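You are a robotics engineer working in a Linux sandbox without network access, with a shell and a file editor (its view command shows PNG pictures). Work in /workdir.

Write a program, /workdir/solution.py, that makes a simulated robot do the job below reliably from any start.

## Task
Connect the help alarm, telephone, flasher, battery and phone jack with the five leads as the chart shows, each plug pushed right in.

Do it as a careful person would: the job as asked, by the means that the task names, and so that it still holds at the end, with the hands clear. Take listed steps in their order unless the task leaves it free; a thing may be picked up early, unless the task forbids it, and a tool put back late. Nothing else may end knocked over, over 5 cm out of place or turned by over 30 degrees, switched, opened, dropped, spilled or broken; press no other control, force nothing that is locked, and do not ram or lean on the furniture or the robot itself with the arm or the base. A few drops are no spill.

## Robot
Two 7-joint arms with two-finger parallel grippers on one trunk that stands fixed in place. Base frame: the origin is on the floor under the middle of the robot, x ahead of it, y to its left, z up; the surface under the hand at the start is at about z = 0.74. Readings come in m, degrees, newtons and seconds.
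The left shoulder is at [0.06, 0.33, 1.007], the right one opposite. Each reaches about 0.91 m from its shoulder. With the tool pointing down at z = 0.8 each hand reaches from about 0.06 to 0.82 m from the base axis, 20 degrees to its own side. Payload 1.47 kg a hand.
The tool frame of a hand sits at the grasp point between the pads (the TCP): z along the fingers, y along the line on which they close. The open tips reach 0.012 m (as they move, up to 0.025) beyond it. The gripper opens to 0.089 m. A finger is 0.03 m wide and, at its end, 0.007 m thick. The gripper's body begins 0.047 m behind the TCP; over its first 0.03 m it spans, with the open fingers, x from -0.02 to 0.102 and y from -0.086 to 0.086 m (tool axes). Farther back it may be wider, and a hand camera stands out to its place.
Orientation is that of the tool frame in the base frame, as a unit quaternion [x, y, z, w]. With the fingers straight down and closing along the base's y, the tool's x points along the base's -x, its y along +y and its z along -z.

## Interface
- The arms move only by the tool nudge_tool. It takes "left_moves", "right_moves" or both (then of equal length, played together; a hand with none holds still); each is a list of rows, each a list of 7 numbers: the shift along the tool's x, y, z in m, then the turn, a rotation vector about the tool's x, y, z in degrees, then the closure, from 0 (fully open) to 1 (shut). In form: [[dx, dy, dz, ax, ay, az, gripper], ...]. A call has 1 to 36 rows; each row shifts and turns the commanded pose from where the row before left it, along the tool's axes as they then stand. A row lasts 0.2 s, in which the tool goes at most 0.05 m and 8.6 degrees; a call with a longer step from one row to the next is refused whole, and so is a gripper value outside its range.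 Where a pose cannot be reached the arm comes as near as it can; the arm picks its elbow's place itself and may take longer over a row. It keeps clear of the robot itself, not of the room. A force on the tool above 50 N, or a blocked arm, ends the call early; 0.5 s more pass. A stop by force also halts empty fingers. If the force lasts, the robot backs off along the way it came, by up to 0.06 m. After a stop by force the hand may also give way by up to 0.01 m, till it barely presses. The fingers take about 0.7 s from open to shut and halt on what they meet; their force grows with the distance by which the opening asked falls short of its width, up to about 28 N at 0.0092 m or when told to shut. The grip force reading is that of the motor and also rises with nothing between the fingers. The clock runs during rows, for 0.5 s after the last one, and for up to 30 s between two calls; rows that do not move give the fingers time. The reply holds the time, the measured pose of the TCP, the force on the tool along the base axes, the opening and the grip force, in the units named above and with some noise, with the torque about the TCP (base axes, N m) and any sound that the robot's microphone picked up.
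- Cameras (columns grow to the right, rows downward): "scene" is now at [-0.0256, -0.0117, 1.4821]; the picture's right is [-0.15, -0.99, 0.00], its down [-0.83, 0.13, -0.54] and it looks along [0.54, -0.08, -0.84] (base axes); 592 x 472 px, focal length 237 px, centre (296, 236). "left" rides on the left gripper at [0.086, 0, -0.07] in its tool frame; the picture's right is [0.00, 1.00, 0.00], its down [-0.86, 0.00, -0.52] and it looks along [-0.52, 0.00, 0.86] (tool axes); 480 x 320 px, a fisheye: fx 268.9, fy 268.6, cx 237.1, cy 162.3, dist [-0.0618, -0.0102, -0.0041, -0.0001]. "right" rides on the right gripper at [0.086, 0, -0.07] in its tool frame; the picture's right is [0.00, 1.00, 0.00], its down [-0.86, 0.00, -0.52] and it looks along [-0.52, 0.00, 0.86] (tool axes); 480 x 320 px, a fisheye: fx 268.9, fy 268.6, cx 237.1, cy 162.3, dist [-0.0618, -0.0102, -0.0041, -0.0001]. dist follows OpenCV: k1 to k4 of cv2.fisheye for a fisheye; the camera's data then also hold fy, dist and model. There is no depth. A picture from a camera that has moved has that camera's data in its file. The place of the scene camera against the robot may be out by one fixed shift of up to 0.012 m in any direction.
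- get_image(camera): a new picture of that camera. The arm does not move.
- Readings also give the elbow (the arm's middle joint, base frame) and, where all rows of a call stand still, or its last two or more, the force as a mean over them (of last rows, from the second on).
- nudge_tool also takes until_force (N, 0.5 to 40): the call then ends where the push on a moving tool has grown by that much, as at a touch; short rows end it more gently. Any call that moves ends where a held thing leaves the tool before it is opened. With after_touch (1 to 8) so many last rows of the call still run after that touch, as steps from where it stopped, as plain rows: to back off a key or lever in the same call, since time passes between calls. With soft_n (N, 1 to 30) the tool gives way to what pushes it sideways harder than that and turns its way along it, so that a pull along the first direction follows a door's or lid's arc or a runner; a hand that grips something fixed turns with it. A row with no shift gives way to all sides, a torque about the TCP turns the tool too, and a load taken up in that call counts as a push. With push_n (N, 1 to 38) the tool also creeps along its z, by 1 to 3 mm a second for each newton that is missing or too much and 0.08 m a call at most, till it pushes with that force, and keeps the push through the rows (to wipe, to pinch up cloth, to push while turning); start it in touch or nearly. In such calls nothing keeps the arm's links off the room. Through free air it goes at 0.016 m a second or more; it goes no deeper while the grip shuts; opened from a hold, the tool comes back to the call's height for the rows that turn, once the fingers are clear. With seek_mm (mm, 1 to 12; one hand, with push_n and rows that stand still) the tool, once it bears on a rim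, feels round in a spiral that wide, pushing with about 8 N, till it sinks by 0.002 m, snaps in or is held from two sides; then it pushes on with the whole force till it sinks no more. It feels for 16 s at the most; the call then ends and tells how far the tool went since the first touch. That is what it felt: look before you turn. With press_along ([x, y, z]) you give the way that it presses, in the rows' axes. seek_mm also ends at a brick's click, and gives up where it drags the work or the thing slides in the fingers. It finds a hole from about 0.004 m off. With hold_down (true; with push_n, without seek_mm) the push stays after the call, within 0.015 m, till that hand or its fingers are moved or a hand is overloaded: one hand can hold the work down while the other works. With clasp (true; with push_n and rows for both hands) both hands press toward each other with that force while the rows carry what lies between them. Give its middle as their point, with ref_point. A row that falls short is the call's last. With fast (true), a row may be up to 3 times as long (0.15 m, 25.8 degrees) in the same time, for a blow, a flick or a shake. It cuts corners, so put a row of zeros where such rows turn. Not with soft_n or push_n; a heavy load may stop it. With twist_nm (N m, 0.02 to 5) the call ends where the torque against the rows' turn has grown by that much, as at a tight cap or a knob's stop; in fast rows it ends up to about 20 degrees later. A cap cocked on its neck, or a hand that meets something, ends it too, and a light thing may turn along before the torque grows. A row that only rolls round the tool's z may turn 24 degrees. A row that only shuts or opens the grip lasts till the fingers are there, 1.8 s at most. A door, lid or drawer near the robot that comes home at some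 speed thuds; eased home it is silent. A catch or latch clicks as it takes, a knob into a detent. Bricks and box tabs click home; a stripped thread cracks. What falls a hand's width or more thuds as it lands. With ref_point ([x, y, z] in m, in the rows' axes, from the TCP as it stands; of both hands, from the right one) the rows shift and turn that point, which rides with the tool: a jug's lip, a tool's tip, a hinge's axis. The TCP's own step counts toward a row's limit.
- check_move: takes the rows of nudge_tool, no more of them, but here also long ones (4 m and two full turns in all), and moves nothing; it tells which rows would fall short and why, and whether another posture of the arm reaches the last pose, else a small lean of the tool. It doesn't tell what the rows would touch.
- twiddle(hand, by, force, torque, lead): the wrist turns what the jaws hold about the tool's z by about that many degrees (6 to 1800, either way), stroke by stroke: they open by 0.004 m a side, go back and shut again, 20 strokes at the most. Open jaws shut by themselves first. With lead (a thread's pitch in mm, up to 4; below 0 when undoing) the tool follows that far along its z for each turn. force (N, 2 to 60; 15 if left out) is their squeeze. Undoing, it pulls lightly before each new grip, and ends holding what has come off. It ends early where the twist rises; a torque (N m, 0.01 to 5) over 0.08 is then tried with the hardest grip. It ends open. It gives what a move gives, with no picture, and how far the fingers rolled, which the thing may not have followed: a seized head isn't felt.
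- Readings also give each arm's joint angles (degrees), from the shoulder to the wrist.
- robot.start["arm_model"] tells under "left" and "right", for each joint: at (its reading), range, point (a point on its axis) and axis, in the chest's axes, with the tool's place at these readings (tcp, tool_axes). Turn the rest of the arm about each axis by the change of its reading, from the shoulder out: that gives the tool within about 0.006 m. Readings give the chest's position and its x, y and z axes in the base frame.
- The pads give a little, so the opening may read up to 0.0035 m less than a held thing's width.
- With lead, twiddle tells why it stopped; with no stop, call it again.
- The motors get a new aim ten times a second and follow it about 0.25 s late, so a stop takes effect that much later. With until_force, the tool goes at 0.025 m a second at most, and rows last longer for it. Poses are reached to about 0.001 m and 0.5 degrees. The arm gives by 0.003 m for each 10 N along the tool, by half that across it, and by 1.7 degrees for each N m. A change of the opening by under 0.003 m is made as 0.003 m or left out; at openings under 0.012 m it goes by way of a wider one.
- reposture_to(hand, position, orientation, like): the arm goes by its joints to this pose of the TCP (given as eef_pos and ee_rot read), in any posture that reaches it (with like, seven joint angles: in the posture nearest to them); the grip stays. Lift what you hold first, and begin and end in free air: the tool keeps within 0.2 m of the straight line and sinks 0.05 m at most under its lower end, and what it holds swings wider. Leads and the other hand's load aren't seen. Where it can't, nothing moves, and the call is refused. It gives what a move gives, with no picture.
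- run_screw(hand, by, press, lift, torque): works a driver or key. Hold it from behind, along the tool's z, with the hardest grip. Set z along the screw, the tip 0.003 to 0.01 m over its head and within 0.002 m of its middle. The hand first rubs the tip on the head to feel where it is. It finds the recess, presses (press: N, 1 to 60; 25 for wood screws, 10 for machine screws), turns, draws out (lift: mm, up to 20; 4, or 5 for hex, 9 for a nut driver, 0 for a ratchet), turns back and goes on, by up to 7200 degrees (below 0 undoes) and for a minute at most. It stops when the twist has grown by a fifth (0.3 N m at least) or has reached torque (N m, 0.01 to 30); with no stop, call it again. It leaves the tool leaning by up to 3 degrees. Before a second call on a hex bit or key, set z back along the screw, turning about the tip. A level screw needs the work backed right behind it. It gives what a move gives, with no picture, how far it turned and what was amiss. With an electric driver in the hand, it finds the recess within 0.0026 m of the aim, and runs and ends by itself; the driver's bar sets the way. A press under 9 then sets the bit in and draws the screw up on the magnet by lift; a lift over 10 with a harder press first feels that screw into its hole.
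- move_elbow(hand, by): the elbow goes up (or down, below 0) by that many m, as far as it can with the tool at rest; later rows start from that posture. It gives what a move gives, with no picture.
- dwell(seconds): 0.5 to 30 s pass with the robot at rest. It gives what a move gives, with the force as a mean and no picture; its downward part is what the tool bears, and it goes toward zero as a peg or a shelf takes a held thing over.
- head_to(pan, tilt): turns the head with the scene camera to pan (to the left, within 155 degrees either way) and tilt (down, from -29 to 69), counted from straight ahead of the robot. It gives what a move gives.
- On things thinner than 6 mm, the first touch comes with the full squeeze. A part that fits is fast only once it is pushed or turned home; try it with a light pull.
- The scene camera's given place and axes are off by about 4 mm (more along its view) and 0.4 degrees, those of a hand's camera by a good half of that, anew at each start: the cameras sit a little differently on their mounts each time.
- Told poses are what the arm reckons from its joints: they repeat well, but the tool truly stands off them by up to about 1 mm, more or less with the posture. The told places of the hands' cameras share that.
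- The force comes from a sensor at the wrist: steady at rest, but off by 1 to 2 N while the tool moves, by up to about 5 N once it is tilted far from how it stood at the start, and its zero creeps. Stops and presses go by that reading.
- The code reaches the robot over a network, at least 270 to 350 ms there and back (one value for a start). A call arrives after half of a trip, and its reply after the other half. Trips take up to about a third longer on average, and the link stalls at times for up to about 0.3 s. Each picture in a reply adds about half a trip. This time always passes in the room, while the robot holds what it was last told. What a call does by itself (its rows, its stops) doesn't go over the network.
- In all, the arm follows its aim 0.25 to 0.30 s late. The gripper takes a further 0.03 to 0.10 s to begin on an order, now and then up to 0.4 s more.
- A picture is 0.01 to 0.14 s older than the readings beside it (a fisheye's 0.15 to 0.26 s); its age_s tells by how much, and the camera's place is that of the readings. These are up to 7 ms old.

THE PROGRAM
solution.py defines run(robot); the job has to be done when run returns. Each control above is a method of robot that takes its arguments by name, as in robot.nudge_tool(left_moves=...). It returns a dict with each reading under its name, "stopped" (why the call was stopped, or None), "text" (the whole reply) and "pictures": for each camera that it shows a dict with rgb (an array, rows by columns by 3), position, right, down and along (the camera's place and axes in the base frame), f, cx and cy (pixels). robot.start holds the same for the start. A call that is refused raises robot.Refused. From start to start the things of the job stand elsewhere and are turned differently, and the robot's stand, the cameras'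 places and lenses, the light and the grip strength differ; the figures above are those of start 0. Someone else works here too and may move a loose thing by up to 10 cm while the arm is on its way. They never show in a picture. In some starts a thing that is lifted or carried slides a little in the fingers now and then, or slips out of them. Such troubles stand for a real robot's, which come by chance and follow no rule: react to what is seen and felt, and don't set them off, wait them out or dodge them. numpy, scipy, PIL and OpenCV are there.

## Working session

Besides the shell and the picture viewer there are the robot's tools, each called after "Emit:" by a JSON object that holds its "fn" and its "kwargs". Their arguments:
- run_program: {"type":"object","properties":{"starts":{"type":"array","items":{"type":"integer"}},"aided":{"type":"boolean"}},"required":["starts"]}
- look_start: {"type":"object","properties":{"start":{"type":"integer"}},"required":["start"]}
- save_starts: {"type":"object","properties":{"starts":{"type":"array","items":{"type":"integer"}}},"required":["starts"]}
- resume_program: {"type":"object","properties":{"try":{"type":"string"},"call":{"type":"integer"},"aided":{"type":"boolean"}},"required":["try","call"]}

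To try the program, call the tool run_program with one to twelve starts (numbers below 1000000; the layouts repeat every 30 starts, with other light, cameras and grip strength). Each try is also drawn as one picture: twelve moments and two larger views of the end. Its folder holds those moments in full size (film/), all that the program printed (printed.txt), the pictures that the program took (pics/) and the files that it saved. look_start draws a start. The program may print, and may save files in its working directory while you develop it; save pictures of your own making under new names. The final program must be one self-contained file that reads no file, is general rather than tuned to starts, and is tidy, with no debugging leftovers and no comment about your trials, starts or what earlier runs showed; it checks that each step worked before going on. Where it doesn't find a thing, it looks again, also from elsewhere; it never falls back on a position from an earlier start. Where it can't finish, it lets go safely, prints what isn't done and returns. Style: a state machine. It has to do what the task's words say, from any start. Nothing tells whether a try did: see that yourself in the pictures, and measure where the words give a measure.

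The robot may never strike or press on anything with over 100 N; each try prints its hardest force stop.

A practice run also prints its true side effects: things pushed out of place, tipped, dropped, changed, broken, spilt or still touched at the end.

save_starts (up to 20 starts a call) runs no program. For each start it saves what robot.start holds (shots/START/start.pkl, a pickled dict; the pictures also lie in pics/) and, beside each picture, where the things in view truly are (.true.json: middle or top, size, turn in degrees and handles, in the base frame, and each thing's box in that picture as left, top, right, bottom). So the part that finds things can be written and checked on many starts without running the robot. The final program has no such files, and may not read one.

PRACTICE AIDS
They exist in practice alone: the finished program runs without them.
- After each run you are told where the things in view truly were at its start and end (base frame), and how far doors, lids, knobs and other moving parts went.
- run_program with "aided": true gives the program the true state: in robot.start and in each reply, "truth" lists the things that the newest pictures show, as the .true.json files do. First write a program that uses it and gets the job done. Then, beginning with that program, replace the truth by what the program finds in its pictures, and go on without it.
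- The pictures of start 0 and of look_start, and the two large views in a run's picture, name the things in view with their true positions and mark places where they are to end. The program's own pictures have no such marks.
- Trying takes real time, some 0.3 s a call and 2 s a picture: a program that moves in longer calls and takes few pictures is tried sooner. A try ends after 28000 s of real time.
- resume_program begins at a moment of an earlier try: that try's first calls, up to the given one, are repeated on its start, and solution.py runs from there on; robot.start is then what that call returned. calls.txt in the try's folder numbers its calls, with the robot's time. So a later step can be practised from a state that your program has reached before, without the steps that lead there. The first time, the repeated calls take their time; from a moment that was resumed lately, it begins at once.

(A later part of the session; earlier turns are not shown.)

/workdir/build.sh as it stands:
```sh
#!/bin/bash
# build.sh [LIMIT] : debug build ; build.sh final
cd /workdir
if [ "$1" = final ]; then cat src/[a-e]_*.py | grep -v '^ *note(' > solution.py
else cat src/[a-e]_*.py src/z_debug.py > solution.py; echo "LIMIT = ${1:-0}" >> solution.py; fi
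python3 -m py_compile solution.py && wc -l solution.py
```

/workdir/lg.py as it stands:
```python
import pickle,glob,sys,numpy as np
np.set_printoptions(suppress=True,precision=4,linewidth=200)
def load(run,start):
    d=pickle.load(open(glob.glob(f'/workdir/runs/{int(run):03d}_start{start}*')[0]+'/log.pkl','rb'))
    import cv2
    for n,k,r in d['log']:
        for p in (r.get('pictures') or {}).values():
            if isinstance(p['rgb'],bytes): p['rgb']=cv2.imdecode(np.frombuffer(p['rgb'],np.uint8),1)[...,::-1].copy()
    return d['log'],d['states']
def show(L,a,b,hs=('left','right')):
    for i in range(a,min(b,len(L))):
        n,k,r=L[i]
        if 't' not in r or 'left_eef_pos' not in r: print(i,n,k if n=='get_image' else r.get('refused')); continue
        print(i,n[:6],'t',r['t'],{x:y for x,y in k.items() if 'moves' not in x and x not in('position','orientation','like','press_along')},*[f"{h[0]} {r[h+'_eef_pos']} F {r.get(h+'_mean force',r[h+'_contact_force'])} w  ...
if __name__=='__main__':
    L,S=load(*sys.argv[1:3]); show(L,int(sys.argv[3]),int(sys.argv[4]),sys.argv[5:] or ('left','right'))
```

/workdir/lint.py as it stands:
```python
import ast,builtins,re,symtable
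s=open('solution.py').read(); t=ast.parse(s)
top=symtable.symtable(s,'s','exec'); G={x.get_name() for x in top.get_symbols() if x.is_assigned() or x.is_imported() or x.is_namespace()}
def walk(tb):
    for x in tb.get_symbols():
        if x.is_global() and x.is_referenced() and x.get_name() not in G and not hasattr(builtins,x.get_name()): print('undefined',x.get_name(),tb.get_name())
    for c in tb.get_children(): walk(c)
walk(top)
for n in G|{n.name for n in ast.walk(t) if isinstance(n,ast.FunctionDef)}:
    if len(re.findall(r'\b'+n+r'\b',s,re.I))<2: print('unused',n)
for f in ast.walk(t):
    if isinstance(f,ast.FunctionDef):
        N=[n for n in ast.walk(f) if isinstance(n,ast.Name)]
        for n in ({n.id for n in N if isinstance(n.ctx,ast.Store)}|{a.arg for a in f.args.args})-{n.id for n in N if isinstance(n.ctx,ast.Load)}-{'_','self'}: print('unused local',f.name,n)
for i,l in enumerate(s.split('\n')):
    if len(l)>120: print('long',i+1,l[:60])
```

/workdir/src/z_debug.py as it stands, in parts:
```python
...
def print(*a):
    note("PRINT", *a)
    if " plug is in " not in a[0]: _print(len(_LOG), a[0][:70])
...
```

Emit:
{"fn": "run_program", "kwargs": {"starts": [240,244,247,260,268,254,245,250,256,261,264,269]}}

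```text
start 240: the program ran to its end; ended at 988 s after 429 calls; force stops 0; side effects: none; picture: runs/037_start240/film.png
truly, at the start (base frame, m): grey lead middle [0.36, 0.093, 0.744]; grey plug middle [0.466, 0.172, 0.746], turned -75.0 degrees; grey plug middle [0.491, 0.075, 0.746], turned -75.0 degrees; blue lead middle [0.322, 0.147, 0.743]; blue plug middle [0.436, 0.214, 0.746], turned -82.0 degrees; blue plug middle [0.45, 0.115, 0.746], turned -82.0 degrees; yellow lead middle [0.4, -0.333, 0.743]; yellow plug middle [0.532, -0.319, 0.746], turned -106.0 degrees; yellow plug middle [0.504, -0.415, 0.746], turned -106.0 degrees; red lead middle [0.404, -0.056, 0.743]; red plug middle [0.508, 0.024, 0.746], turned -76.0 degrees; red plug middle [0.532, -0.074, 0.746], turned -72.0 degrees; black lead middle [0.379, -0.169, 0.744]; black plug middle [0.438, -0.053, 0.746], turned -52.0 degrees; black plug middle [0.506, -0.131, 0.746], turned -51.0 degrees; big button telephone middle [0.634, 0.197, 0.795], turned -78.0 degrees
truly, at the end (base frame, m): grey lead middle [0.446, 0.181, 0.756]; grey plug middle [0.534, 0.336, 0.776], turned -84.0 degrees; grey plug middle [0.556, 0.045, 0.776], turned -83.0 degrees; blue lead middle [0.44, 0.07, 0.757]; blue plug middle [0.549, 0.179, 0.776], turned -77.0 degrees; blue plug middle [0.563, -0.006, 0.776], turned -83.0 degrees; yellow lead middle [0.489, -0.219, 0.761]; yellow plug middle [0.57, -0.058, 0.776], turned -82.0 degrees; yellow plug middle [0.608, -0.351, 0.776], turned -84.0 degrees; red lead middle [0.461, -0.169, 0.755]; red plug middle [0.574, -0.11, 0.776], turned -83.0 degrees; red plug middle [0.583, -0.19, 0.776], turned -83.0 degrees; black lead middle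 [0.484, -0.336, 0.756]; black plug middle [0.589, -0.246, 0.776], turned -83.0 degrees; black plug middle [0.611, -0.407, 0.776], turned -84.0 degrees; big button telephone middle [0.634, 0.197, 0.795], turned -78.0 degrees
126 PICK: the black plug does not lie right in the fingers
home 10 calls 430 real 2424

start 244: the program ran to its end; ended at 1139 s after 481 calls; force stops 0; side effects: none; picture: runs/037_start244/film.png
truly, at the start (base frame, m): grey lead middle [0.41, 0.15, 0.743]; grey plug middle [0.543, 0.199, 0.746], turned -86.0 degrees; grey plug middle [0.521, 0.103, 0.746], turned -86.0 degrees; blue lead middle [0.446, 0.37, 0.743]; blue plug middle [0.578, 0.372, 0.746], turned -112.0 degrees; blue plug middle [0.542, 0.279, 0.746], turned -112.0 degrees; yellow lead middle [0.367, -0.174, 0.743]; yellow plug middle [0.495, -0.165, 0.746], turned -108.0 degrees; yellow plug middle [0.472, -0.261, 0.746], turned -112.0 degrees; red lead middle [0.416, 0.017, 0.743]; red plug middle [0.541, 0.043, 0.746], turned -100.0 degrees; red plug middle [0.528, -0.054, 0.746], turned -101.0 degrees; black lead middle [0.337, -0.061, 0.741]; black plug middle [0.461, 0.011, 0.746], turned -77.0 degrees; black plug middle [0.449, -0.094, 0.747], turned -77.0 degrees; big button telephone middle [0.737, 0.228, 0.795], turned -81.0 degrees
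truly, at the end (base frame, m): grey lead middle [0.566, 0.236, 0.756]; grey plug middle [0.673, 0.369, 0.776], turned -98.0 degrees; grey plug middle [0.66, 0.084, 0.776], turned -97.0 degrees; blue lead middle [0.535, 0.125, 0.757]; blue plug middle [0.652, 0.214, 0.776], turned -81.0 degrees; blue plug middle [0.653, 0.033, 0.776], turned -98.0 degrees; yellow lead middle [0.523, -0.146, 0.759]; yellow plug middle [0.647, -0.02, 0.776], turned -96.0 degrees; yellow plug middle [0.589, -0.317, 0.776], turned -97.0 degrees; red lead middle [0.512, -0.108, 0.755]; red plug middle [0.639, -0.071, 0.776], turned -97.0 degrees; red plug middle [0.622, -0.16, 0.776], turned -95.0 degrees; black lead middle [0.565, -0.313, 0.777]; black plug middle [0.579, -0.373, 0.776], turned -97.0 degrees; black plug middle [0.617, -0.216, 0.776], turned -96.0 degrees; big button telephone middle [0.737, 0.228, 0.795], turned -81.0 degrees
139 CARRY: the right hand did not get where it was sent (stopped in row 3 
home 10 calls 482 real 2901

start 247: the program ran to its end; ended at 1104 s after 481 calls; force stops 0; side effects: none; picture: runs/037_start247/film.png
truly, at the start (base frame, m): grey lead middle [0.452, 0.106, 0.744]; grey plug middle [0.553, 0.19, 0.746], turned -72.0 degrees; grey plug middle [0.584, 0.095, 0.746], turned -73.0 degrees; blue lead middle [0.443, 0.352, 0.743]; blue plug middle [0.575, 0.353, 0.746], turned -112.0 degrees; blue plug middle [0.538, 0.26, 0.746], turned -112.0 degrees; yellow lead middle [0.406, -0.158, 0.745]; yellow plug middle [0.537, -0.148, 0.746], turned -107.0 degrees; yellow plug middle [0.511, -0.242, 0.746], turned -106.0 degrees; red lead middle [0.444, 0.036, 0.743]; red plug middle [0.574, 0.04, 0.747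], turned -111.0 degrees; red plug middle [0.54, -0.054, 0.746], turned -111.0 degrees; black lead middle [0.392, -0.165, 0.743]; black plug middle [0.504, -0.104, 0.747], turned -83.0 degrees; black plug middle [0.52, -0.196, 0.746], turned -81.0 degrees; backup power pack middle [0.71, -0.195, 0.784], turned -94.0 degrees
truly, at the end (base frame, m): grey lead middle [0.608, 0.191, 0.77]; grey plug middle [0.685, 0.37, 0.776], turned -94.0 degrees; grey plug middle [0.653, 0.09, 0.776], turned -92.0 degrees; blue lead middle [0.549, 0.131, 0.758]; blue plug middle [0.682, 0.211, 0.776], turned -80.0 degrees; blue plug middle [0.651, 0.039, 0.776], turned -93.0 degrees; yellow lead middle [0.544, -0.167, 0.758]; yellow plug middle [0.649, -0.014, 0.776], turned -92.0 degrees; yellow plug middle [0.631, -0.319, 0.776], turned -95.0 degrees; red lead middle [0.563, -0.047, 0.762]; red plug middle [0.644, -0.065, 0.776], turned -94.0 degrees; red plug middle [0.619, -0.161, 0.775], turned -94.0 degrees; black lead middle [0.538, -0.234, 0.761]; black plug middle [0.615, -0.216, 0.776], turned -96.0 degrees; black plug middle [0.624, -0.374, 0.776], turned -96.0 degrees; backup power pack middle [0.71, -0.195, 0.784], turned -94.0 degrees
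131 PICK: the fingers do not hold the black plug alone (0.0053 m)
home 10 calls 482 real 2933

start 260: the program ran to its end; ended at 1253 s after 540 calls; force stops 0; side effects: none; picture: runs/037_start260/film.png
truly, at the start (base frame, m): grey lead middle [0.355, 0.119, 0.743]; grey plug middle [0.475, 0.177, 0.746], turned -87.0 degrees; grey plug middle [0.481, 0.076, 0.746], turned -88.0 degrees; blue lead middle [0.266, 0.195, 0.743]; blue plug middle [0.39, 0.259, 0.746], turned -83.0 degrees; blue plug middle [0.386, 0.147, 0.747], turned -85.0 degrees; yellow lead middle [0.357, -0.266, 0.743]; yellow plug middle [0.49, -0.274, 0.746], turned -114.0 degrees; yellow plug middle [0.448, -0.364, 0.746], turned -113.0 degrees; red lead middle [0.362, -0.06, 0.743]; red plug middle [0.457, 0.03, 0.746], turned -69.0 degrees; red plug middle [0.492, -0.064, 0.746], turned -69.0 degrees; black lead middle [0.333, -0.23, 0.744]; black plug middle [0.405, -0.131, 0.746], turned -57.0 degrees; black plug middle [0.464, -0.2, 0.747], turned -65.0 degrees; big button telephone middle [0.613, 0.234, 0.795], turned -84.0 degrees
truly, at the end (base frame, m): grey lead middle [0.419, 0.213, 0.758]; grey plug middle [0.511, 0.368, 0.776], turned -84.0 degrees; grey plug middle [0.526, 0.081, 0.776], turned -79.0 degrees; blue lead middle [0.418, 0.116, 0.756]; blue plug middle [0.527, 0.224, 0.776], turned -83.0 degrees; blue plug middle [0.538, 0.03, 0.776], turned -78.0 degrees; yellow lead middle [0.471, -0.185, 0.756]; yellow plug middle [0.551, -0.021, 0.776], turned -76.0 degrees; yellow plug middle [0.587, -0.319, 0.776], turned -84.0 degrees; red lead middle [0.445, -0.142, 0.756]; red plug middle [0.56, -0.072, 0.776], turned -77.0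 degrees; red plug middle [0.564, -0.169, 0.776], turned -82.0 degrees; black lead middle [0.465, -0.313, 0.757]; black plug middle [0.572, -0.225, 0.776], turned -82.0 degrees; black plug middle [0.591, -0.375, 0.776], turned -84.0 degrees; big button telephone middle [0.613, 0.234, 0.795], turned -84.0 degrees
376 SURVEY: reposture_to was refused: it found no way there; nothing moved
455 CARRY: the left hand did not get where it was sent (stopped in row 3 (
home 10 calls 541 real 2962

start 268: the program ran to its end; ended at 1567 s after 662 calls; force stops 0; side effects: none; picture: runs/037_start268/film.png
truly, at the start (base frame, m): grey lead middle [0.452, 0.128, 0.743]; grey plug middle [0.567, 0.196, 0.746], turned -81.0 degrees; grey plug middle [0.579, 0.095, 0.747], turned -76.0 degrees; blue lead middle [0.436, 0.25, 0.743]; blue plug middle [0.527, 0.345, 0.746], turned -65.0 degrees; blue plug middle [0.57, 0.255, 0.746], turned -66.0 degrees; yellow lead middle [0.603, -0.281, 0.743]; yellow plug middle [0.735, -0.267, 0.746], turned -106.0 degrees; yellow plug middle [0.708, -0.363, 0.746], turned -106.0 degrees; red lead middle [0.504, 0.025, 0.743]; red plug middle [0.628, 0.071, 0.746], turned -93.0 degrees; red plug middle [0.622, -0.031, 0.746], turned -94.0 degrees; black lead middle [0.508, -0.041, 0.744]; black plug middle [0.626, 0.015, 0.746], turned -87.0 degrees; black plug middle [0.632, -0.085, 0.746], turned -87.0 degrees; big button telephone middle [0.72, 0.274, 0.795], turned -78.0 degrees
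truly, at the end (base frame, m): grey lead middle [0.547, 0.234, 0.759]; grey plug middle [0.605, 0.398, 0.776], turned -78.0 degrees; grey plug middle [0.683, 0.127, 0.776], turned -74.0 degrees; blue lead middle [0.553, 0.139, 0.755]; blue plug middle [0.635, 0.256, 0.776], turned -78.0 degrees; blue plug middle [0.697, 0.077, 0.776], turned -74.0 degrees; yellow lead middle [0.641, -0.146, 0.768]; yellow plug middle [0.711, 0.027, 0.776], turned -74.0 degrees; yellow plug middle [0.75, -0.279, 0.776], turned -78.0 degrees; red lead middle [0.625, -0.142, 0.757]; red plug middle [0.723, -0.024, 0.775], turned -65.0 degrees; red plug middle [0.707, -0.121, 0.776], turned -74.0 degrees; black lead middle [0.632, -0.237, 0.759]; black plug middle [0.721, -0.174, 0.776], turned -77.0 degrees; black plug middle [0.76, -0.334, 0.776], turned -79.0 degrees; backup power pack middle [0.804, -0.124, 0.784], turned -75.0 degrees
48 HOVER: the grey plug is not where it was seen
137 LAND: the right hand did not get where it was sent (stopped in row 15 
152 LAND: something lies beside the yellow plug
316 PICK: the grey plug does not lie right in the fingers
438 HOLD: the right hand found no hold on the help alarm
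home 10 calls 663 real 3995

start 254: the program ran to its end; ended at 1088 s after 475 calls; force stops 0; side effects: none; picture: runs/037_start254/film.png
truly, at the start (base frame, m): grey lead middle [0.309, 0.096, 0.743]; grey plug middle [0.435, 0.136, 0.746], turned -94.0 degrees; grey plug middle [0.427, 0.036, 0.746], turned -94.0 degrees; blue lead middle [0.337, 0.296, 0.743]; blue plug middle [0.453, 0.359, 0.746], turned -84.0 degrees; blue plug middle [0.464, 0.259, 0.746], turned -84.0 degrees; yellow lead middle [0.294, -0.361, 0.74]; yellow plug middle [0.415, -0.306, 0.746], turned -87.0 degrees; yellow plug middle [0.419, -0.404, 0.746], turned -87.0 degrees; red lead middle [0.406, -0.028, 0.743]; red plug middle [0.527, 0.033, 0.746], turned -91.0 degrees; red plug middle [0.525, -0.067, 0.746], turned -91.0 degrees; black lead middle [0.299, -0.18, 0.741]; black plug middle [0.417, -0.124, 0.746], turned -87.0 degrees; black plug middle [0.422, -0.223, 0.746], turned -87.0 degrees; backup power pack middle [0.673, -0.208, 0.784], turned -92.0 degrees
truly, at the end (base frame, m): grey lead middle [0.475, 0.188, 0.758]; grey plug middle [0.542, 0.353, 0.776], turned -86.0 degrees; grey plug middle [0.597, 0.079, 0.776], turned -92.0 degrees; blue lead middle [0.461, 0.129, 0.757]; blue plug middle [0.552, 0.199, 0.776], turned -84.0 degrees; blue plug middle [0.594, 0.028, 0.776], turned -94.0 degrees; yellow lead middle [0.494, -0.178, 0.758]; yellow plug middle [0.592, -0.025, 0.776], turned -92.0 degrees; yellow plug middle [0.58, -0.338, 0.776], turned -87.0 degrees; red lead middle [0.476, -0.164, 0.759]; red plug middle [0.587, -0.076, 0.776], turned -92.0 degrees; red plug middle [0.581, -0.176, 0.776], turned -92.0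 degrees; black lead middle [0.465, -0.304, 0.756]; black plug middle [0.579, -0.232, 0.776], turned -92.0 degrees; black plug middle [0.581, -0.394, 0.776], turned -87.0 degrees; big button telephone middle [0.638, 0.208, 0.795], turned -84.0 degrees
home 10 calls 476 real 2786

start 245: the program ran to its end; ended at 911 s after 409 calls; force stops 0; side effects: none; picture: runs/037_start245/film.png
truly, at the start (base frame, m): grey lead middle [0.417, 0.115, 0.743]; grey plug middle [0.526, 0.19, 0.746], turned -78.0 degrees; grey plug middle [0.547, 0.092, 0.746], turned -78.0 degrees; blue lead middle [0.37, 0.34, 0.743]; blue plug middle [0.495, 0.385, 0.746], turned -92.0 degrees; blue plug middle [0.491, 0.285, 0.746], turned -92.0 degrees; yellow lead middle [0.41, -0.338, 0.742]; yellow plug middle [0.516, -0.257, 0.746], turned -75.0 degrees; yellow plug middle [0.542, -0.353, 0.746], turned -75.0 degrees; red lead middle [0.438, -0.022, 0.743]; red plug middle [0.551, 0.044, 0.746], turned -82.0 degrees; red plug middle [0.565, -0.055, 0.746], turned -82.0 degrees; black lead middle [0.451, -0.146, 0.743]; black plug middle [0.575, -0.105, 0.746], turned -94.0 degrees; black plug middle [0.568, -0.204, 0.746], turned -94.0 degrees; backup power pack middle [0.727, -0.158, 0.784], turned -81.0 degrees
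truly, at the end (base frame, m): grey lead middle [0.513, 0.236, 0.759]; grey plug middle [0.603, 0.389, 0.776], turned -86.0 degrees; grey plug middle [0.623, 0.104, 0.776], turned -81.0 degrees; blue lead middle [0.506, 0.145, 0.756]; blue plug middle [0.609, 0.25, 0.776], turned -89.0 degrees; blue plug middle [0.631, 0.053, 0.776], turned -82.0 degrees; yellow lead middle [0.55, -0.157, 0.759]; yellow plug middle [0.641, 0.002, 0.776], turned -80.0 degrees; yellow plug middle [0.656, -0.3, 0.776], turned -86.0 degrees; red lead middle [0.534, -0.145, 0.757]; red plug middle [0.647, -0.05, 0.776], turned -80.0 degrees; red plug middle [0.63, -0.145, 0.776], turned -81.0 degrees; black lead middle [0.532, -0.286, 0.756]; black plug middle [0.639, -0.2, 0.776], turned -82.0 degrees; black plug middle [0.658, -0.357, 0.776], turned -86.0 degrees; big button telephone middle [0.695, 0.252, 0.795], turned -89.0 degrees
home 10 calls 410 real 2280

start 250: the program ran to its end; ended at 982 s after 433 calls; force stops 0; side effects: none; picture: runs/037_start250/film.png
truly, at the start (base frame, m): grey lead middle [0.373, 0.231, 0.743]; grey plug middle [0.504, 0.231, 0.746], turned -113.0 degrees; grey plug middle [0.469, 0.137, 0.746], turned -112.0 degrees; blue lead middle [0.361, 0.35, 0.744]; blue plug middle [0.475, 0.426, 0.746], turned -71.0 degrees; blue plug middle [0.486, 0.321, 0.746], turned -78.0 degrees; yellow lead middle [0.451, -0.301, 0.743]; yellow plug middle [0.584, -0.296, 0.746], turned -110.0 degrees; yellow plug middle [0.55, -0.39, 0.746], turned -110.0 degrees; red lead middle [0.444, 0.023, 0.743]; red plug middle [0.554, 0.093, 0.746], turned -80.0 degrees; red plug middle [0.571, -0.005, 0.746], turned -80.0 degrees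; black lead middle [0.435, -0.153, 0.743]; black plug middle [0.556, -0.102, 0.746], turned -90.0 degrees; black plug middle [0.556, -0.202, 0.746], turned -90.0 degrees
truly, at the end (base frame, m): grey lead middle [0.492, 0.256, 0.756]; grey plug middle [0.569, 0.408, 0.776], turned -84.0 degrees; grey plug middle [0.617, 0.132, 0.776], turned -83.0 degrees; blue lead middle [0.484, 0.152, 0.757]; blue plug middle [0.574, 0.262, 0.776], turned -81.0 degrees; blue plug middle [0.624, 0.081, 0.776], turned -84.0 degrees; yellow lead middle [0.538, -0.136, 0.76]; yellow plug middle [0.631, 0.029, 0.776], turned -82.0 degrees; yellow plug middle [0.637, -0.28, 0.776], turned -85.0 degrees; red lead middle [0.515, -0.078, 0.755]; red plug middle [0.635, -0.023, 0.776], turned -83.0 degrees; red plug middle [0.633, -0.118, 0.776], turned -92.0 degrees; black lead middle [0.534, -0.223, 0.759]; black plug middle [0.63, -0.174, 0.776], turned -92.0 degrees; black plug middle [0.64, -0.336, 0.776], turned -86.0 degrees; big button telephone middle [0.659, 0.276, 0.795], turned -81.0 degrees
424 SURVEY: reposture_to was refused: it found no way there; nothing moved
home 10 calls 434 real 2416

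start 256: the program ran to its end; ended at 1127 s after 489 calls; force stops 0; side effects: none; picture: runs/037_start256/film.png
truly, at the start (base frame, m): grey lead middle [0.34, 0.101, 0.743]; grey plug middle [0.466, 0.13, 0.746], turned -95.0 degrees; grey plug middle [0.458, 0.038, 0.746], turned -101.0 degrees; blue lead middle [0.37, 0.282, 0.743]; blue plug middle [0.499, 0.308, 0.746], turned -101.0 degrees; blue plug middle [0.481, 0.21, 0.746], turned -101.0 degrees; yellow lead middle [0.408, -0.369, 0.743]; yellow plug middle [0.539, -0.394, 0.746], turned -123.0 degrees; yellow plug middle [0.484, -0.478, 0.746], turned -123.0 degrees; red lead middle [0.394, -0.027, 0.743]; red plug middle [0.523, 0.0, 0.746], turned -101.0 degrees; red plug middle [0.503, -0.098, 0.746], turned -101.0 degrees; black lead middle [0.345, -0.208, 0.743]; black plug middle [0.471, -0.174, 0.746], turned -98.0 degrees; black plug middle [0.458, -0.273, 0.746], turned -98.0 degrees; backup power pack middle [0.667, -0.253, 0.784], turned -90.0 degrees
truly, at the end (base frame, m): grey lead middle [0.476, 0.153, 0.759]; grey plug middle [0.583, 0.309, 0.776], turned -89.0 degrees; grey plug middle [0.559, 0.03, 0.776], turned -89.0 degrees; blue lead middle [0.452, 0.094, 0.758]; blue plug middle [0.569, 0.168, 0.776], turned -82.0 degrees; blue plug middle [0.559, -0.021, 0.776], turned -91.0 degrees; yellow lead middle [0.482, -0.235, 0.77]; yellow plug middle [0.588, -0.382, 0.776], turned -90.0 degrees; yellow plug middle [0.56, -0.074, 0.776], turned -89.0 degrees; red lead middle [0.447, -0.184, 0.756]; red plug middle [0.557, -0.125, 0.776], turned -90.0 degrees; red plug middle [0.574, -0.224, 0.776], turned -90.0 degrees; black lead middle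 [0.464, -0.357, 0.755]; black plug middle [0.574, -0.28, 0.776], turned -90.0 degrees; black plug middle [0.586, -0.438, 0.776], turned -90.0 degrees; big button telephone middle [0.655, 0.181, 0.795], turned -81.0 degrees
home 10 calls 490 real 2703

start 261: the program ran to its end; ended at 1100 s after 471 calls; force stops 0; side effects: none; picture: runs/037_start261/film.png
truly, at the start (base frame, m): grey lead middle [0.533, 0.181, 0.743]; grey plug middle [0.66, 0.22, 0.746], turned -95.0 degrees; grey plug middle [0.651, 0.12, 0.746], turned -95.0 degrees; blue lead middle [0.543, 0.37, 0.743]; blue plug middle [0.675, 0.366, 0.746], turned -114.0 degrees; blue plug middle [0.634, 0.275, 0.746], turned -114.0 degrees; yellow lead middle [0.375, -0.207, 0.743]; yellow plug middle [0.495, -0.264, 0.746], turned -137.0 degrees; yellow plug middle [0.421, -0.332, 0.746], turned -137.0 degrees; red lead middle [0.478, -0.012, 0.743]; red plug middle [0.576, 0.074, 0.746], turned -71.0 degrees; red plug middle [0.609, -0.02, 0.746], turned -71.0 degrees; black lead middle [0.482, -0.172, 0.743]; black plug middle [0.598, -0.174, 0.746], turned -100.0 degrees; black plug middle [0.58, -0.272, 0.746], turned -100.0 degrees
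truly, at the end (base frame, m): grey lead middle [0.622, 0.244, 0.756]; grey plug middle [0.753, 0.359, 0.776], turned -103.0 degrees; grey plug middle [0.689, 0.084, 0.776], turned -102.0 degrees; blue lead middle [0.593, 0.153, 0.757]; blue plug middle [0.733, 0.213, 0.776], turned -101.0 degrees; blue plug middle [0.679, 0.033, 0.776], turned -103.0 degrees; yellow lead middle [0.548, -0.17, 0.765]; yellow plug middle [0.669, -0.019, 0.776], turned -101.0 degrees; yellow plug middle [0.605, -0.317, 0.776], turned -103.0 degrees; red lead middle [0.529, -0.096, 0.755]; red plug middle [0.656, -0.069, 0.776], turned -102.0 degrees; red plug middle [0.636, -0.164, 0.776], turned -98.0 degrees; black lead middle [0.506, -0.246, 0.757]; black plug middle [0.628, -0.22, 0.776], turned -98.0 degrees; black plug middle [0.591, -0.371, 0.776], turned -102.0 degrees; backup power pack middle [0.724, -0.205, 0.784], turned -98.0 degrees
313 CARRY: the right hand did not get where it was sent (stopped in row 5 
home 10 calls 472 real 2720

start 264: the program ran to its end; ended at 1026 s after 433 calls; force stops 0; side effects: none; picture: runs/037_start264/film.png
truly, at the start (base frame, m): grey lead middle [0.358, 0.031, 0.743]; grey plug middle [0.485, 0.071, 0.746], turned -95.0 degrees; grey plug middle [0.475, -0.029, 0.746], turned -91.0 degrees; blue lead middle [0.355, 0.232, 0.743]; blue plug middle [0.485, 0.209, 0.746], turned -122.0 degrees; blue plug middle [0.432, 0.125, 0.746], turned -122.0 degrees; yellow lead middle [0.331, -0.301, 0.742]; yellow plug middle [0.463, -0.315, 0.746], turned -118.0 degrees; yellow plug middle [0.416, -0.403, 0.746], turned -118.0 degrees; red lead middle [0.368, -0.074, 0.743]; red plug middle [0.466, 0.012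, 0.746], turned -69.0 degrees; red plug middle [0.498, -0.081, 0.746], turned -72.0 degrees; black lead middle [0.345, -0.133, 0.745]; black plug middle [0.47, -0.143, 0.747], turned -117.0 degrees; black plug middle [0.436, -0.232, 0.746], turned -120.0 degrees; help alarm unit middle [0.642, -0.031, 0.785], turned -93.0 degrees
truly, at the end (base frame, m): grey lead middle [0.476, 0.185, 0.757]; grey plug middle [0.577, 0.34, 0.776], turned -88.0 degrees; grey plug middle [0.57, 0.052, 0.776], turned -94.0 degrees; blue lead middle [0.479, 0.129, 0.756]; blue plug middle [0.602, 0.186, 0.776], turned -91.0 degrees; blue plug middle [0.568, 0.0, 0.776], turned -94.0 degrees; yellow lead middle [0.479, -0.206, 0.761]; yellow plug middle [0.565, -0.053, 0.776], turned -93.0 degrees; yellow plug middle [0.589, -0.352, 0.776], turned -89.0 degrees; red lead middle [0.458, -0.161, 0.755]; red plug middle [0.56, -0.105, 0.775], turned -93.0 degrees; red plug middle [0.591, -0.198, 0.776], turned -93.0 degrees; black lead middle [0.471, -0.324, 0.756]; black plug middle [0.587, -0.254, 0.776], turned -93.0 degrees; black plug middle [0.588, -0.408, 0.776], turned -89.0 degrees; backup power pack middle [0.682, -0.231, 0.784], turned -93.0 degrees
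home 10 calls 434 real 2477

start 269: the program ran to its end; ended at 948 s after 411 calls; force stops 0; side effects: none; picture: runs/037_start269/film.png
truly, at the start (base frame, m): grey lead middle [0.329, 0.282, 0.744]; grey plug middle [0.461, 0.3, 0.746], turned -104.0 degrees; grey plug middle [0.434, 0.202, 0.746], turned -105.0 degrees; blue lead middle [0.252, 0.268, 0.742]; blue plug middle [0.344, 0.366, 0.746], turned -68.0 degrees; blue plug middle [0.382, 0.273, 0.746], turned -66.0 degrees; yellow lead middle [0.284, -0.193, 0.742]; yellow plug middle [0.402, -0.164, 0.747], turned -103.0 degrees; yellow plug middle [0.41, -0.254, 0.746], turned -97.0 degrees; red lead middle [0.352, 0.085, 0.743]; red plug middle [0.469, 0.142, 0.746], turned -86.0 degrees; red plug middle [0.475, 0.042, 0.746], turned -87.0 degrees; black lead middle [0.303, -0.095, 0.742]; black plug middle [0.392, 0.001, 0.746], turned -65.0 degrees; black plug middle [0.432, -0.087, 0.746], turned -66.0 degrees; big button telephone middle [0.617, 0.358, 0.795], turned -69.0 degrees
truly, at the end (base frame, m): grey lead middle [0.43, 0.308, 0.759]; grey plug middle [0.502, 0.481, 0.776], turned -83.0 degrees; grey plug middle [0.538, 0.194, 0.776], turned -81.0 degrees; blue lead middle [0.428, 0.241, 0.758]; blue plug middle [0.536, 0.326, 0.776], turned -69.0 degrees; blue plug middle [0.545, 0.143, 0.776], turned -84.0 degrees; yellow lead middle [0.467, -0.07, 0.76]; yellow plug middle [0.554, 0.091, 0.776], turned -81.0 degrees; yellow plug middle [0.578, -0.206, 0.776], turned -84.0 degrees; red lead middle [0.444, -0.018, 0.755]; red plug middle [0.559, 0.039, 0.776], turned -82.0 degrees; red plug middle [0.565, -0.052, 0.776], turned -80.0 degrees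; black lead middle [0.462, -0.195, 0.757]; black plug middle [0.575, -0.108, 0.776], turned -79.0 degrees; black plug middle [0.582, -0.262, 0.776], turned -84.0 degrees; backup power pack middle [0.662, -0.063, 0.784], turned -80.0 degrees
home 10 calls 412 real 2392
```

```bash
cd /workdir; OMP_NUM_THREADS=1 python3 sbk.py 37 268 | cut -c1-200; python3 nt.py 37 268 | grep -E -B3 "PRINT the red" | cut -c1-260; ls runs/037_start268/film | tail -4
```

```text
===== 268
9 red/hel l (0.630 0.066 -4)>(0.598 0.141 3) [0 0 5 0 0 0 35 0 0 91 0 0 18] L0/-0.0 G13.2 LAY
39 grey/hel l (0.563 0.129 16)> [47 45 61 46 63 90 76 227 377 88 291 438 205] 43 grey/hel l (0.564 0.133 17)>(0.610 0.100 16) *48 HOVER: the grey plug is not where 
106 grey/hel l (0.571 0.123 50)> [53 53 63 59 79 134 80 275 426 95 339 242 220] 110 grey/hel l (0.571 0.128 50)>(0.602 0.076 17) H[[20:109,72:117,88:132,60:159,00:200,48:219,36:233,-0.11 202,25:261]] 
132 yellow/hel r (0.729 -0.266 -15)>(0.682 -0.196 17) [0 0 0 0 0 0 0 0 0 0 0 0 0] *137 LAND: the right hand did not get w
146 yellow/hel r (0.728 -0.267 -16)>(0.683 -0.196 17) [0 0 0 0 0 0 0 0 0 0 0 0 0] L0/16.9 *152 LAND: something lies beside the ye
224 black/bat r (0.638 -0.015 59)> [458 386 529 325 277 218 576 150 79 590 0 0 344] 228 black/bat r (0.641 -0.009 60)>(0.640 -0.113 42) H[[20:4,00:21,25:35,-0.13 232,60:347,36:371,72:361,48:373,88:414
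301 grey/hel l (0.618 -0.041 71)> [313 384 233 422 426 385 162 285 139 117 38 0 154] L54/0.5 G15.3 *316 PICK: the grey plug does not lie r
329 grey/pho l (0.553 0.122 58)>(0.569 0.182 12) [1 0 1 0 0 0 1 0 0 1 0 0 3] L0/0.5 G14.8 LAY
396 red/hel l (0.553 0.016 108)>(0.644 -0.012 17) [213 102 250 46 2 0 260 0 0 229 0 0 123] L19/0.2 G12.7 LAY
424 red/hel l (0.641 -0.014 62)> [0 0 0 0 0 0 0 0 0 0 0 0 0] L0/-0.0 G12.7 *438 HOLD: the right hand found no hold *453 the red plug is in POWER of the he
461 yellow/hel r (0.733 -0.266 -14)>(0.553 -0.099 19) H[[00:0,20:0,25:0,36:0,48:0,60:0,72:0,88:0,-0.11 93,-0.13 197]] L-36/0.5 G3.2 LAY
  82 held [55. 46.] [-0.018   0.0736  0.0454]
  83 align [ 0.     -0.0001  0.    ] 0.79
    push -3.2:-0,0,-0 | 1.7:2,-1,1 | 3.0:5,-0,1 | 4.4:9,-1,2 | 5.5:14,-1,2 | 6.8:19,-2,4 | 10.1:16,-1,1* | 11.0:21,-1,2* | 13.1:25,-1,2*
  98 PRINT the red plug is in 12 V of the battery
--
  438 PRINT HOLD: the right hand found no hold on the help alarm
  439 align [-0.0004 -0.0001  0.    ] 0.83
    push -2.8:-0,0,0 | 2.1:0,-0,-0 | 3.6:2,-0,0 | 5.3:4,1,1 | 6.5:8,2,3 | 9.2:9,2,4 | 12.2:8,1,3 | 14.2:10,2,4* | 16.3:11,1,5* | 19.0:10,-1,3*
  453 PRINT the red plug is in POWER of the help alarm
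08_929s.png
09_1092s.png
10_1353s.png
11_1567s.png
```

```bash
cd /workdir; python3 - <<'E'
from lg import *
import numpy as np
np.set_printoptions(precision=3,suppress=True,linewidth=200)
for s,c in (('260',376),('250',424)):
    L,S=load('37',s)
    for i in range(c-5,c+6):
        n,k,r=L[i]
        if n=='reposture_to': print(s,i,n,k['hand'],np.array(k['position']),np.round(k['like']),r.get('refused'))
        if 'left_eef_pos' in r: print('   ',i,n,r['left_eef_pos'],np.round(r['left_joint angles']),r['right_eef_pos'],np.round(r['right_joint angles']))
E
```

```text
    371 nudge_tool [0.5177, 0.0784, 0.7974] [  26.   21.    4.  121.  -11.   33. -129.] [0.6294, 0.1096, 0.8508] [ 13.  46.  27.  84.   4.  33. -54.]
    372 nudge_tool [0.5178, 0.0784, 0.7971] [  26.   21.    4.  121.  -11.   33. -129.] [0.6297, 0.1107, 0.8505] [ 14.  47.  26.  81.   4.  36. -53.]
    373 nudge_tool [0.5179, 0.0783, 0.7971] [  26.   21.    4.  121.  -11.   33. -129.] [0.605, -0.0272, 0.9703] [ -6.  22.  33.  99.  16.  47. -66.]
    374 nudge_tool [0.5173, 0.0781, 0.9699] [  24.    6.    7.  111.   -6.   58. -134.] [0.6051, -0.027, 0.9702] [ -6.  22.  33.  99.  16.  47. -66.]
260 375 reposture_to right [ 0.411 -0.196  1.   ] [  64.  -41.  -34.  146.  -38.   56. -135.] it found no way there; nothing moved
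260 376 reposture_to right [ 0.38 -0.27  1.03] [  58.  -39.  -36.  133.  -22.   81. -147.] None
    376 reposture_to [0.5172, 0.0781, 0.9698] [  24.    6.    7.  111.   -6.   58. -134.] [0.3794, -0.2699, 1.0302] [  57.  -39.  -35.  134.  -21.   80. -148.]
260 377 reposture_to left [0.38 0.27 1.03] [  43.  -34.  -25.  134.  -14.   78. -155.] None
    377 reposture_to [0.3803, 0.27, 1.0304] [  43.  -34.  -25.  134.  -14.   77. -156.] [0.3799, -0.2699, 1.0301] [  57.  -39.  -35.  134.  -21.   80. -148.]
260 378 reposture_to right [ 0.411 -0.196  1.   ] [  64.  -41.  -34.  146.  -38.   56. -135.] None
    378 reposture_to [0.3802, 0.2699, 1.0302] [  43.  -34.  -25.  134.  -14.   78. -156.] [0.4118, -0.1955, 0.9997] [  62.  -41.  -33.  146.  -36.   56. -136.]
260 379 reposture_to left [0.37  0.182 1.   ] [  24.  -40.    7.  151.   -9.   53. -139.] None
    379 reposture_to [0.3702, 0.1817, 1.0002] [  26.  -39.    6.  151.  -10.   53. -138.] [0.4116, -0.196, 0.9996] [  62.  -41.  -33.  146.  -36.   56. -136.]
    380 nudge_tool [0.3702, 0.1819, 1.0002] [  26.  -40.    6.  151.  -10.   53. -138.] [0.4116, -0.1959, 0.9996] [  62.  -41.  -33.  146.  -36.   56. -136.]
    419 nudge_tool [0.561, 0.4068, 0.797] [ -61.   30.   52.  124.  -41.   36. -155.] [0.4628, -0.1552, 0.9999] [  92.  -16.  -62.  119.  -16.   70. -150.]
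    420 nudge_tool [0.5614, 0.4069, 0.7974] [ -61.   30.   52.  124.  -41.   36. -155.] [0.4629, -0.1552, 0.9999] [  92.  -16.  -62.  119.  -16.   70. -150.]
    421 nudge_tool [0.5589, 0.407, 0.7975] [ -61.   30.   53.  125.  -41.   36. -155.] [0.4629, -0.1553, 0.9999] [  92.  -16.  -62.  119.  -16.   70. -150.]
    422 nudge_tool [0.5578, 0.407, 0.9705] [ -91.   23.   90.  115.  -28.   60. -164.] [0.4629, -0.1553, 0.9999] [  92.  -16.  -62.  119.  -16.   70. -150.]
250 423 reposture_to left [0.426 0.222 1.   ] [  43.  -34.  -20.  146.  -27.   52. -135.] it found no way there; nothing moved
250 424 reposture_to right [ 0.38 -0.27  1.03] [  58.  -39.  -36.  133.  -22.   81. -147.] None
    424 reposture_to [0.5579, 0.4067, 0.9704] [ -91.   23.   90.  115.  -28.   60. -164.] [0.3801, -0.2701, 1.0298] [  57.  -39.  -35.  133.  -21.   80. -148.]
250 425 reposture_to left [0.38 0.27 1.03] [  56.  -38.  -34.  134.  -21.   80. -149.] None
    425 reposture_to [0.3807, 0.2701, 1.0303] [  55.  -38.  -34.  133.  -20.   80. -149.] [0.3802, -0.2703, 1.0296] [  57.  -39.  -35.  133.  -21.   80. -148.]
250 426 reposture_to left [0.426 0.222 1.   ] [  43.  -34.  -20.  146.  -27.   52. -135.] None
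    426 reposture_to [0.426, 0.2225, 1.0006] [  43.  -34.  -20.  146.  -27.   52. -136.] [0.3801, -0.2704, 1.0297] [  57.  -38.  -35.  133.  -21.   80. -148.]
250 427 reposture_to right [ 0.463 -0.156  1.   ] [  81.  -31.  -48.  135.  -41.   54. -131.] None
    427 reposture_to [0.4259, 0.2228, 1.0003] [  43.  -34.  -20.  146.  -27.   52. -136.] [0.4634, -0.1555, 0.9997] [  80.  -30.  -47.  136.  -39.   54. -132.]
    428 nudge_tool [0.4268, 0.2223, 0.9999] [  43.  -34.  -20.  146.  -27.   52. -135.] [0.4633, -0.156, 1.0007] [  79.  -30.  -46.  136.  -40.   53. -131.]
```

```bash
cd /workdir; python3 lg.py 37 268 134 138 right | cut -c1-200; python3 lg.py 37 268 149 152 right | cut -c1-200; python3 - <<'E'
from lg import *
import cv2
L,S=load('37','268')
print(S[-1][2]['faces'])
for i in (136,151): print(L[i][2]['right_wrist_torque'],L[i][2]['right_joint angles'])
ims=[]
for c,h in ((137,'right'),(461,'right'),(663,'right'),(48,'left'),(461,'left'),(663,'left')):
    i=max(i for i in range(c) if L[i][0]=='get_image' and h in L[i][2]['pictures'])
    im=cv2.cvtColor(L[i][2]['pictures'][h]['rgb'],cv2.COLOR_RGB2BGR)[::-1,::-1].copy(); im=cv2.resize(im,(660,440),interpolation=cv2.INTER_CUBIC); cv2.putText(im,str(i),(5,20),0,0.7,(0,255,255),2); ims.append(im)
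cv2.imwrite('v/a.png',np.vstack([np.hstack(ims[i:i+3]) for i in range(0,len(ims),3)]))
E
```

```text
134 nudge_ t 315.2 {'until_force': 4.0} r [0.7206, -0.2645, 0.8427] F [0.37, 0.45, -0.49] w 0.0545  
135 get_image {'camera': 'right'}
136 nudge_ t 319.9 {'until_force': 5.0} r [0.7252, -0.265, 0.7855] F [-2.3, -0.33, 3.77] w 0.0304 stopped in row 15 (right hand): the force on the tool changed by as mu 
137 nudge_ t 321.3 {} r [0.7253, -0.265, 0.7856] F [0.46, 0.36, -0.46] w 0.0304  
149 get_image {'camera': 'right'}
150 nudge_ t 355.6 {'until_force': 5.0} r [0.7261, -0.2647, 0.785] F [-0.84, -0.5, 3.66] w 0.0312  
151 nudge_ t 356.8 {'until_force': 4.0} r [0.7264, -0.2652, 0.7845] F [-0.3, -1.2, 0.6] w 0.0308 stopped in row 2 (right hand): the force on the tool changed by as muc 
{'help alarm': array([ 0.714 ,  0.0503, 15.52  ]), 'battery': array([ 0.7257, -0.1466, 14.4   ]), 'flasher': array([ 0.7643, -0.3058, 12.06  ]), 'telephone': array([ 0.6466,  0.255 , 12.86  ]), 'phone jack': array([ 0.6143,  0.3961, 10.46  ])}
[-0.06, 0.08, 0.0] [-33.3, 69.4, 66.4, 77.3, -69.4, 69.2, -125.3]
[0.06, 0.04, 0.04] [-33.9, 70.0, 67.0, 77.6, -70.0, 68.5, -128.6]
```

View /workdir/v/a.png

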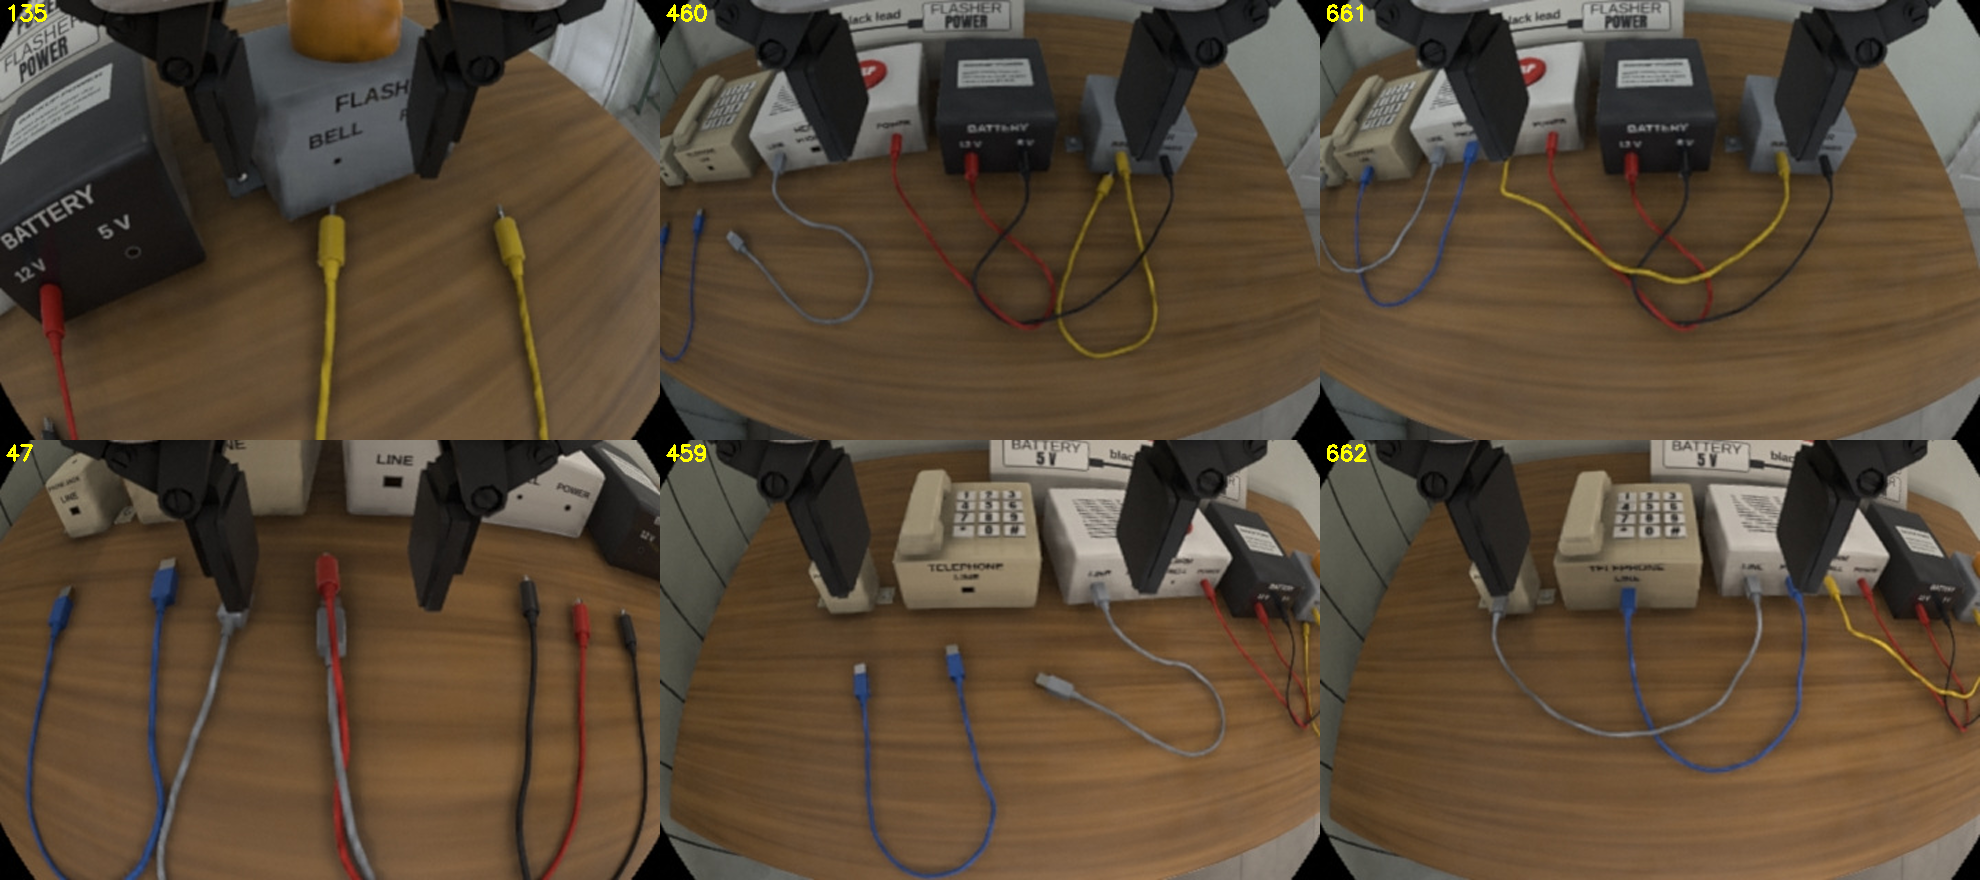

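```bash
cd /workdir; mkdir -p bak/src_037; cp src/* bak/src_037/; ./build.sh final; python3 lint.py; grep -n -i -E "debug|trial|truth|pickle|open\(|note\(|start [0-9]|layout|earlier run|TODO" solution.py; awk 'length>120' solution.py | wc -l; grep -n "print(" solution.py | cut -c1-140; diff <(cat bak/src_031/[a-e]_*.py | grep -v '^ *note(') solution.py | grep '^>' | cut -c1-130
```

```text
1979 solution.py
0
1267:                print(f"{state.name}: {setback}")
1396:            print(f"CHOOSE: no way is seen for the {loose.colour} plug")
1826:        print(f"HOLD: the {helper.name} hand found no hold on the {task.end[0]}")
1937:        print(f"the {task.colour} plug is in {task.end[1]} of the {task.end[0]}")
1973:                    print(f"not done: the {colour} lead is not in {end[1]} of the {end[0]}")
1975:                    print(f"in doubt: the {colour} plug did not snap into {end[1]} of the {end[0]}")
> CORD_WIDTH = 0.0036
>     for _ in range(32):
>         steps = np.dstack([places[..., :2], tracks[:, -1, 2:] + turns]).reshape(-1, 3)
>         order = np.argsort(-gains, axis=None)
>         _, distinct = np.unique(np.round(steps[order] / (0.001, 0.001, 5)), axis=0, return_index=True)
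>         kept = order[np.sort(distinct)[:1000]]
>         tracks, scores = np.hstack([tracks[kept // len(turns)], steps[kept, None]]), gains.flat[kept]
>         shown = np.column_stack([shown[kept // len(turns)], tint.flat[kept]])
>     between = over[np.abs(zone[:, 1]) < 0.005].sum()
>         return 0.1 * (under + over.sum()) + 4 * between
>     return under + over.sum() + 1.5 * between * (grip in CORD_GRIPS)
> JOINT_ROOM = np.array([10, 10, 10, 5, 10, 10, 6])       # degrees kept from each joint's limits
> ROLL_ROOM = 13          # and from the last joint's where a route begins, as a plug may lie turned otherwise
>         cost[~able | (room < JOINT_ROOM).any(1) | (self.room(passed[-1:])[:, 6] < ROLL_ROOM)] = np.inf
> CORD_GRIPS = [Grip(0, along, 0.0008, 0.018) for along in (-0.036, -0.048, -0.060, -0.072, -0.088, -0.108, -0.128)]
> # How the nose is tried after it has met the socket's rim so many times: further left, higher, and
> # tilted up, for a plug whose cord kept its heel off the table when it was taken.
> SEARCH = [(0, 0, 0), (0, 0, 8), (0, 0.0015, 0), (0, -0.0015, 0), (0, 0, 15), (0.0015, 0, 0), (-0.0015, 0, 0)]
>     REPINCH = auto()    # a seated plug's cord is pinched too and does not let the hand draw back
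>     # ---- HOVER, LAND, PICK, ROLL, CARRY, REPINCH, LAY
>         if shares[0] < 0.1 or max(shares) < 0.4 or on_table(view, pose) < 0.3:
>         if task.grip in CORD_GRIPS and 0.002 < raised < CORD_WIDTH:     # the cord may lie across another
>             arm.go(shifted(down, CORD_WIDTH * UP))
>         elif raised > 0.002:
>         if arm.opening < EMPTY and task.grip not in CORD_GRIPS:
>         tied = arm.move(lifted, shifted(lifted, -back * ahead(task.hold[2])), until_force=GUARD)["stopped"]
>         if tied and task.grip in CORD_GRIPS and task.raised < CORD_WIDTH / 2:
>             return State.REPINCH
>     def repinch(self):
>         """Put both cords down again and take only the upper one."""
>         task, arm = self.task, self.task.arm
>         down = shifted(grasp_pose(task.hold, task.grip), 0.001 * UP)
>         arm.move(down, step=0.004, until_force=GUARD + 2)
>         arm.set_fingers(0.012)
>         task.held = False
>         arm.go(shifted(down, (CORD_WIDTH - 0.001) * UP))
>         return State.PICK
> 
>         face, (left, up, tilt) = self.faces[task.end[0]], SEARCH[task.misses]
>         shoulder = spot(face, -gap, socket_of(task.end).side, SOCKET_AXIS)
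>         pose = turned(self.goal_pose(task.end, None, task.grip, gap), shoulder, -tilt * leftward(face[2]))
>         return shifted(pose, left * leftward(face[2]) + (up + task.raised + 0.0004) * UP)
>         if depth < 0.005 and task.peak < 1.5 and self.helper:       # the arms are in each other's way
>             return State.ALIGN
>         while depth < 0.005 and task.misses + 1 < len(SEARCH):
>             if task.arm.can_follow([self.sighting_pose(), self.sighting_pose(0)]):
>                 return State.ALIGN
>         raise Setback(f"the {task.colour} plug did not find its socket")
```

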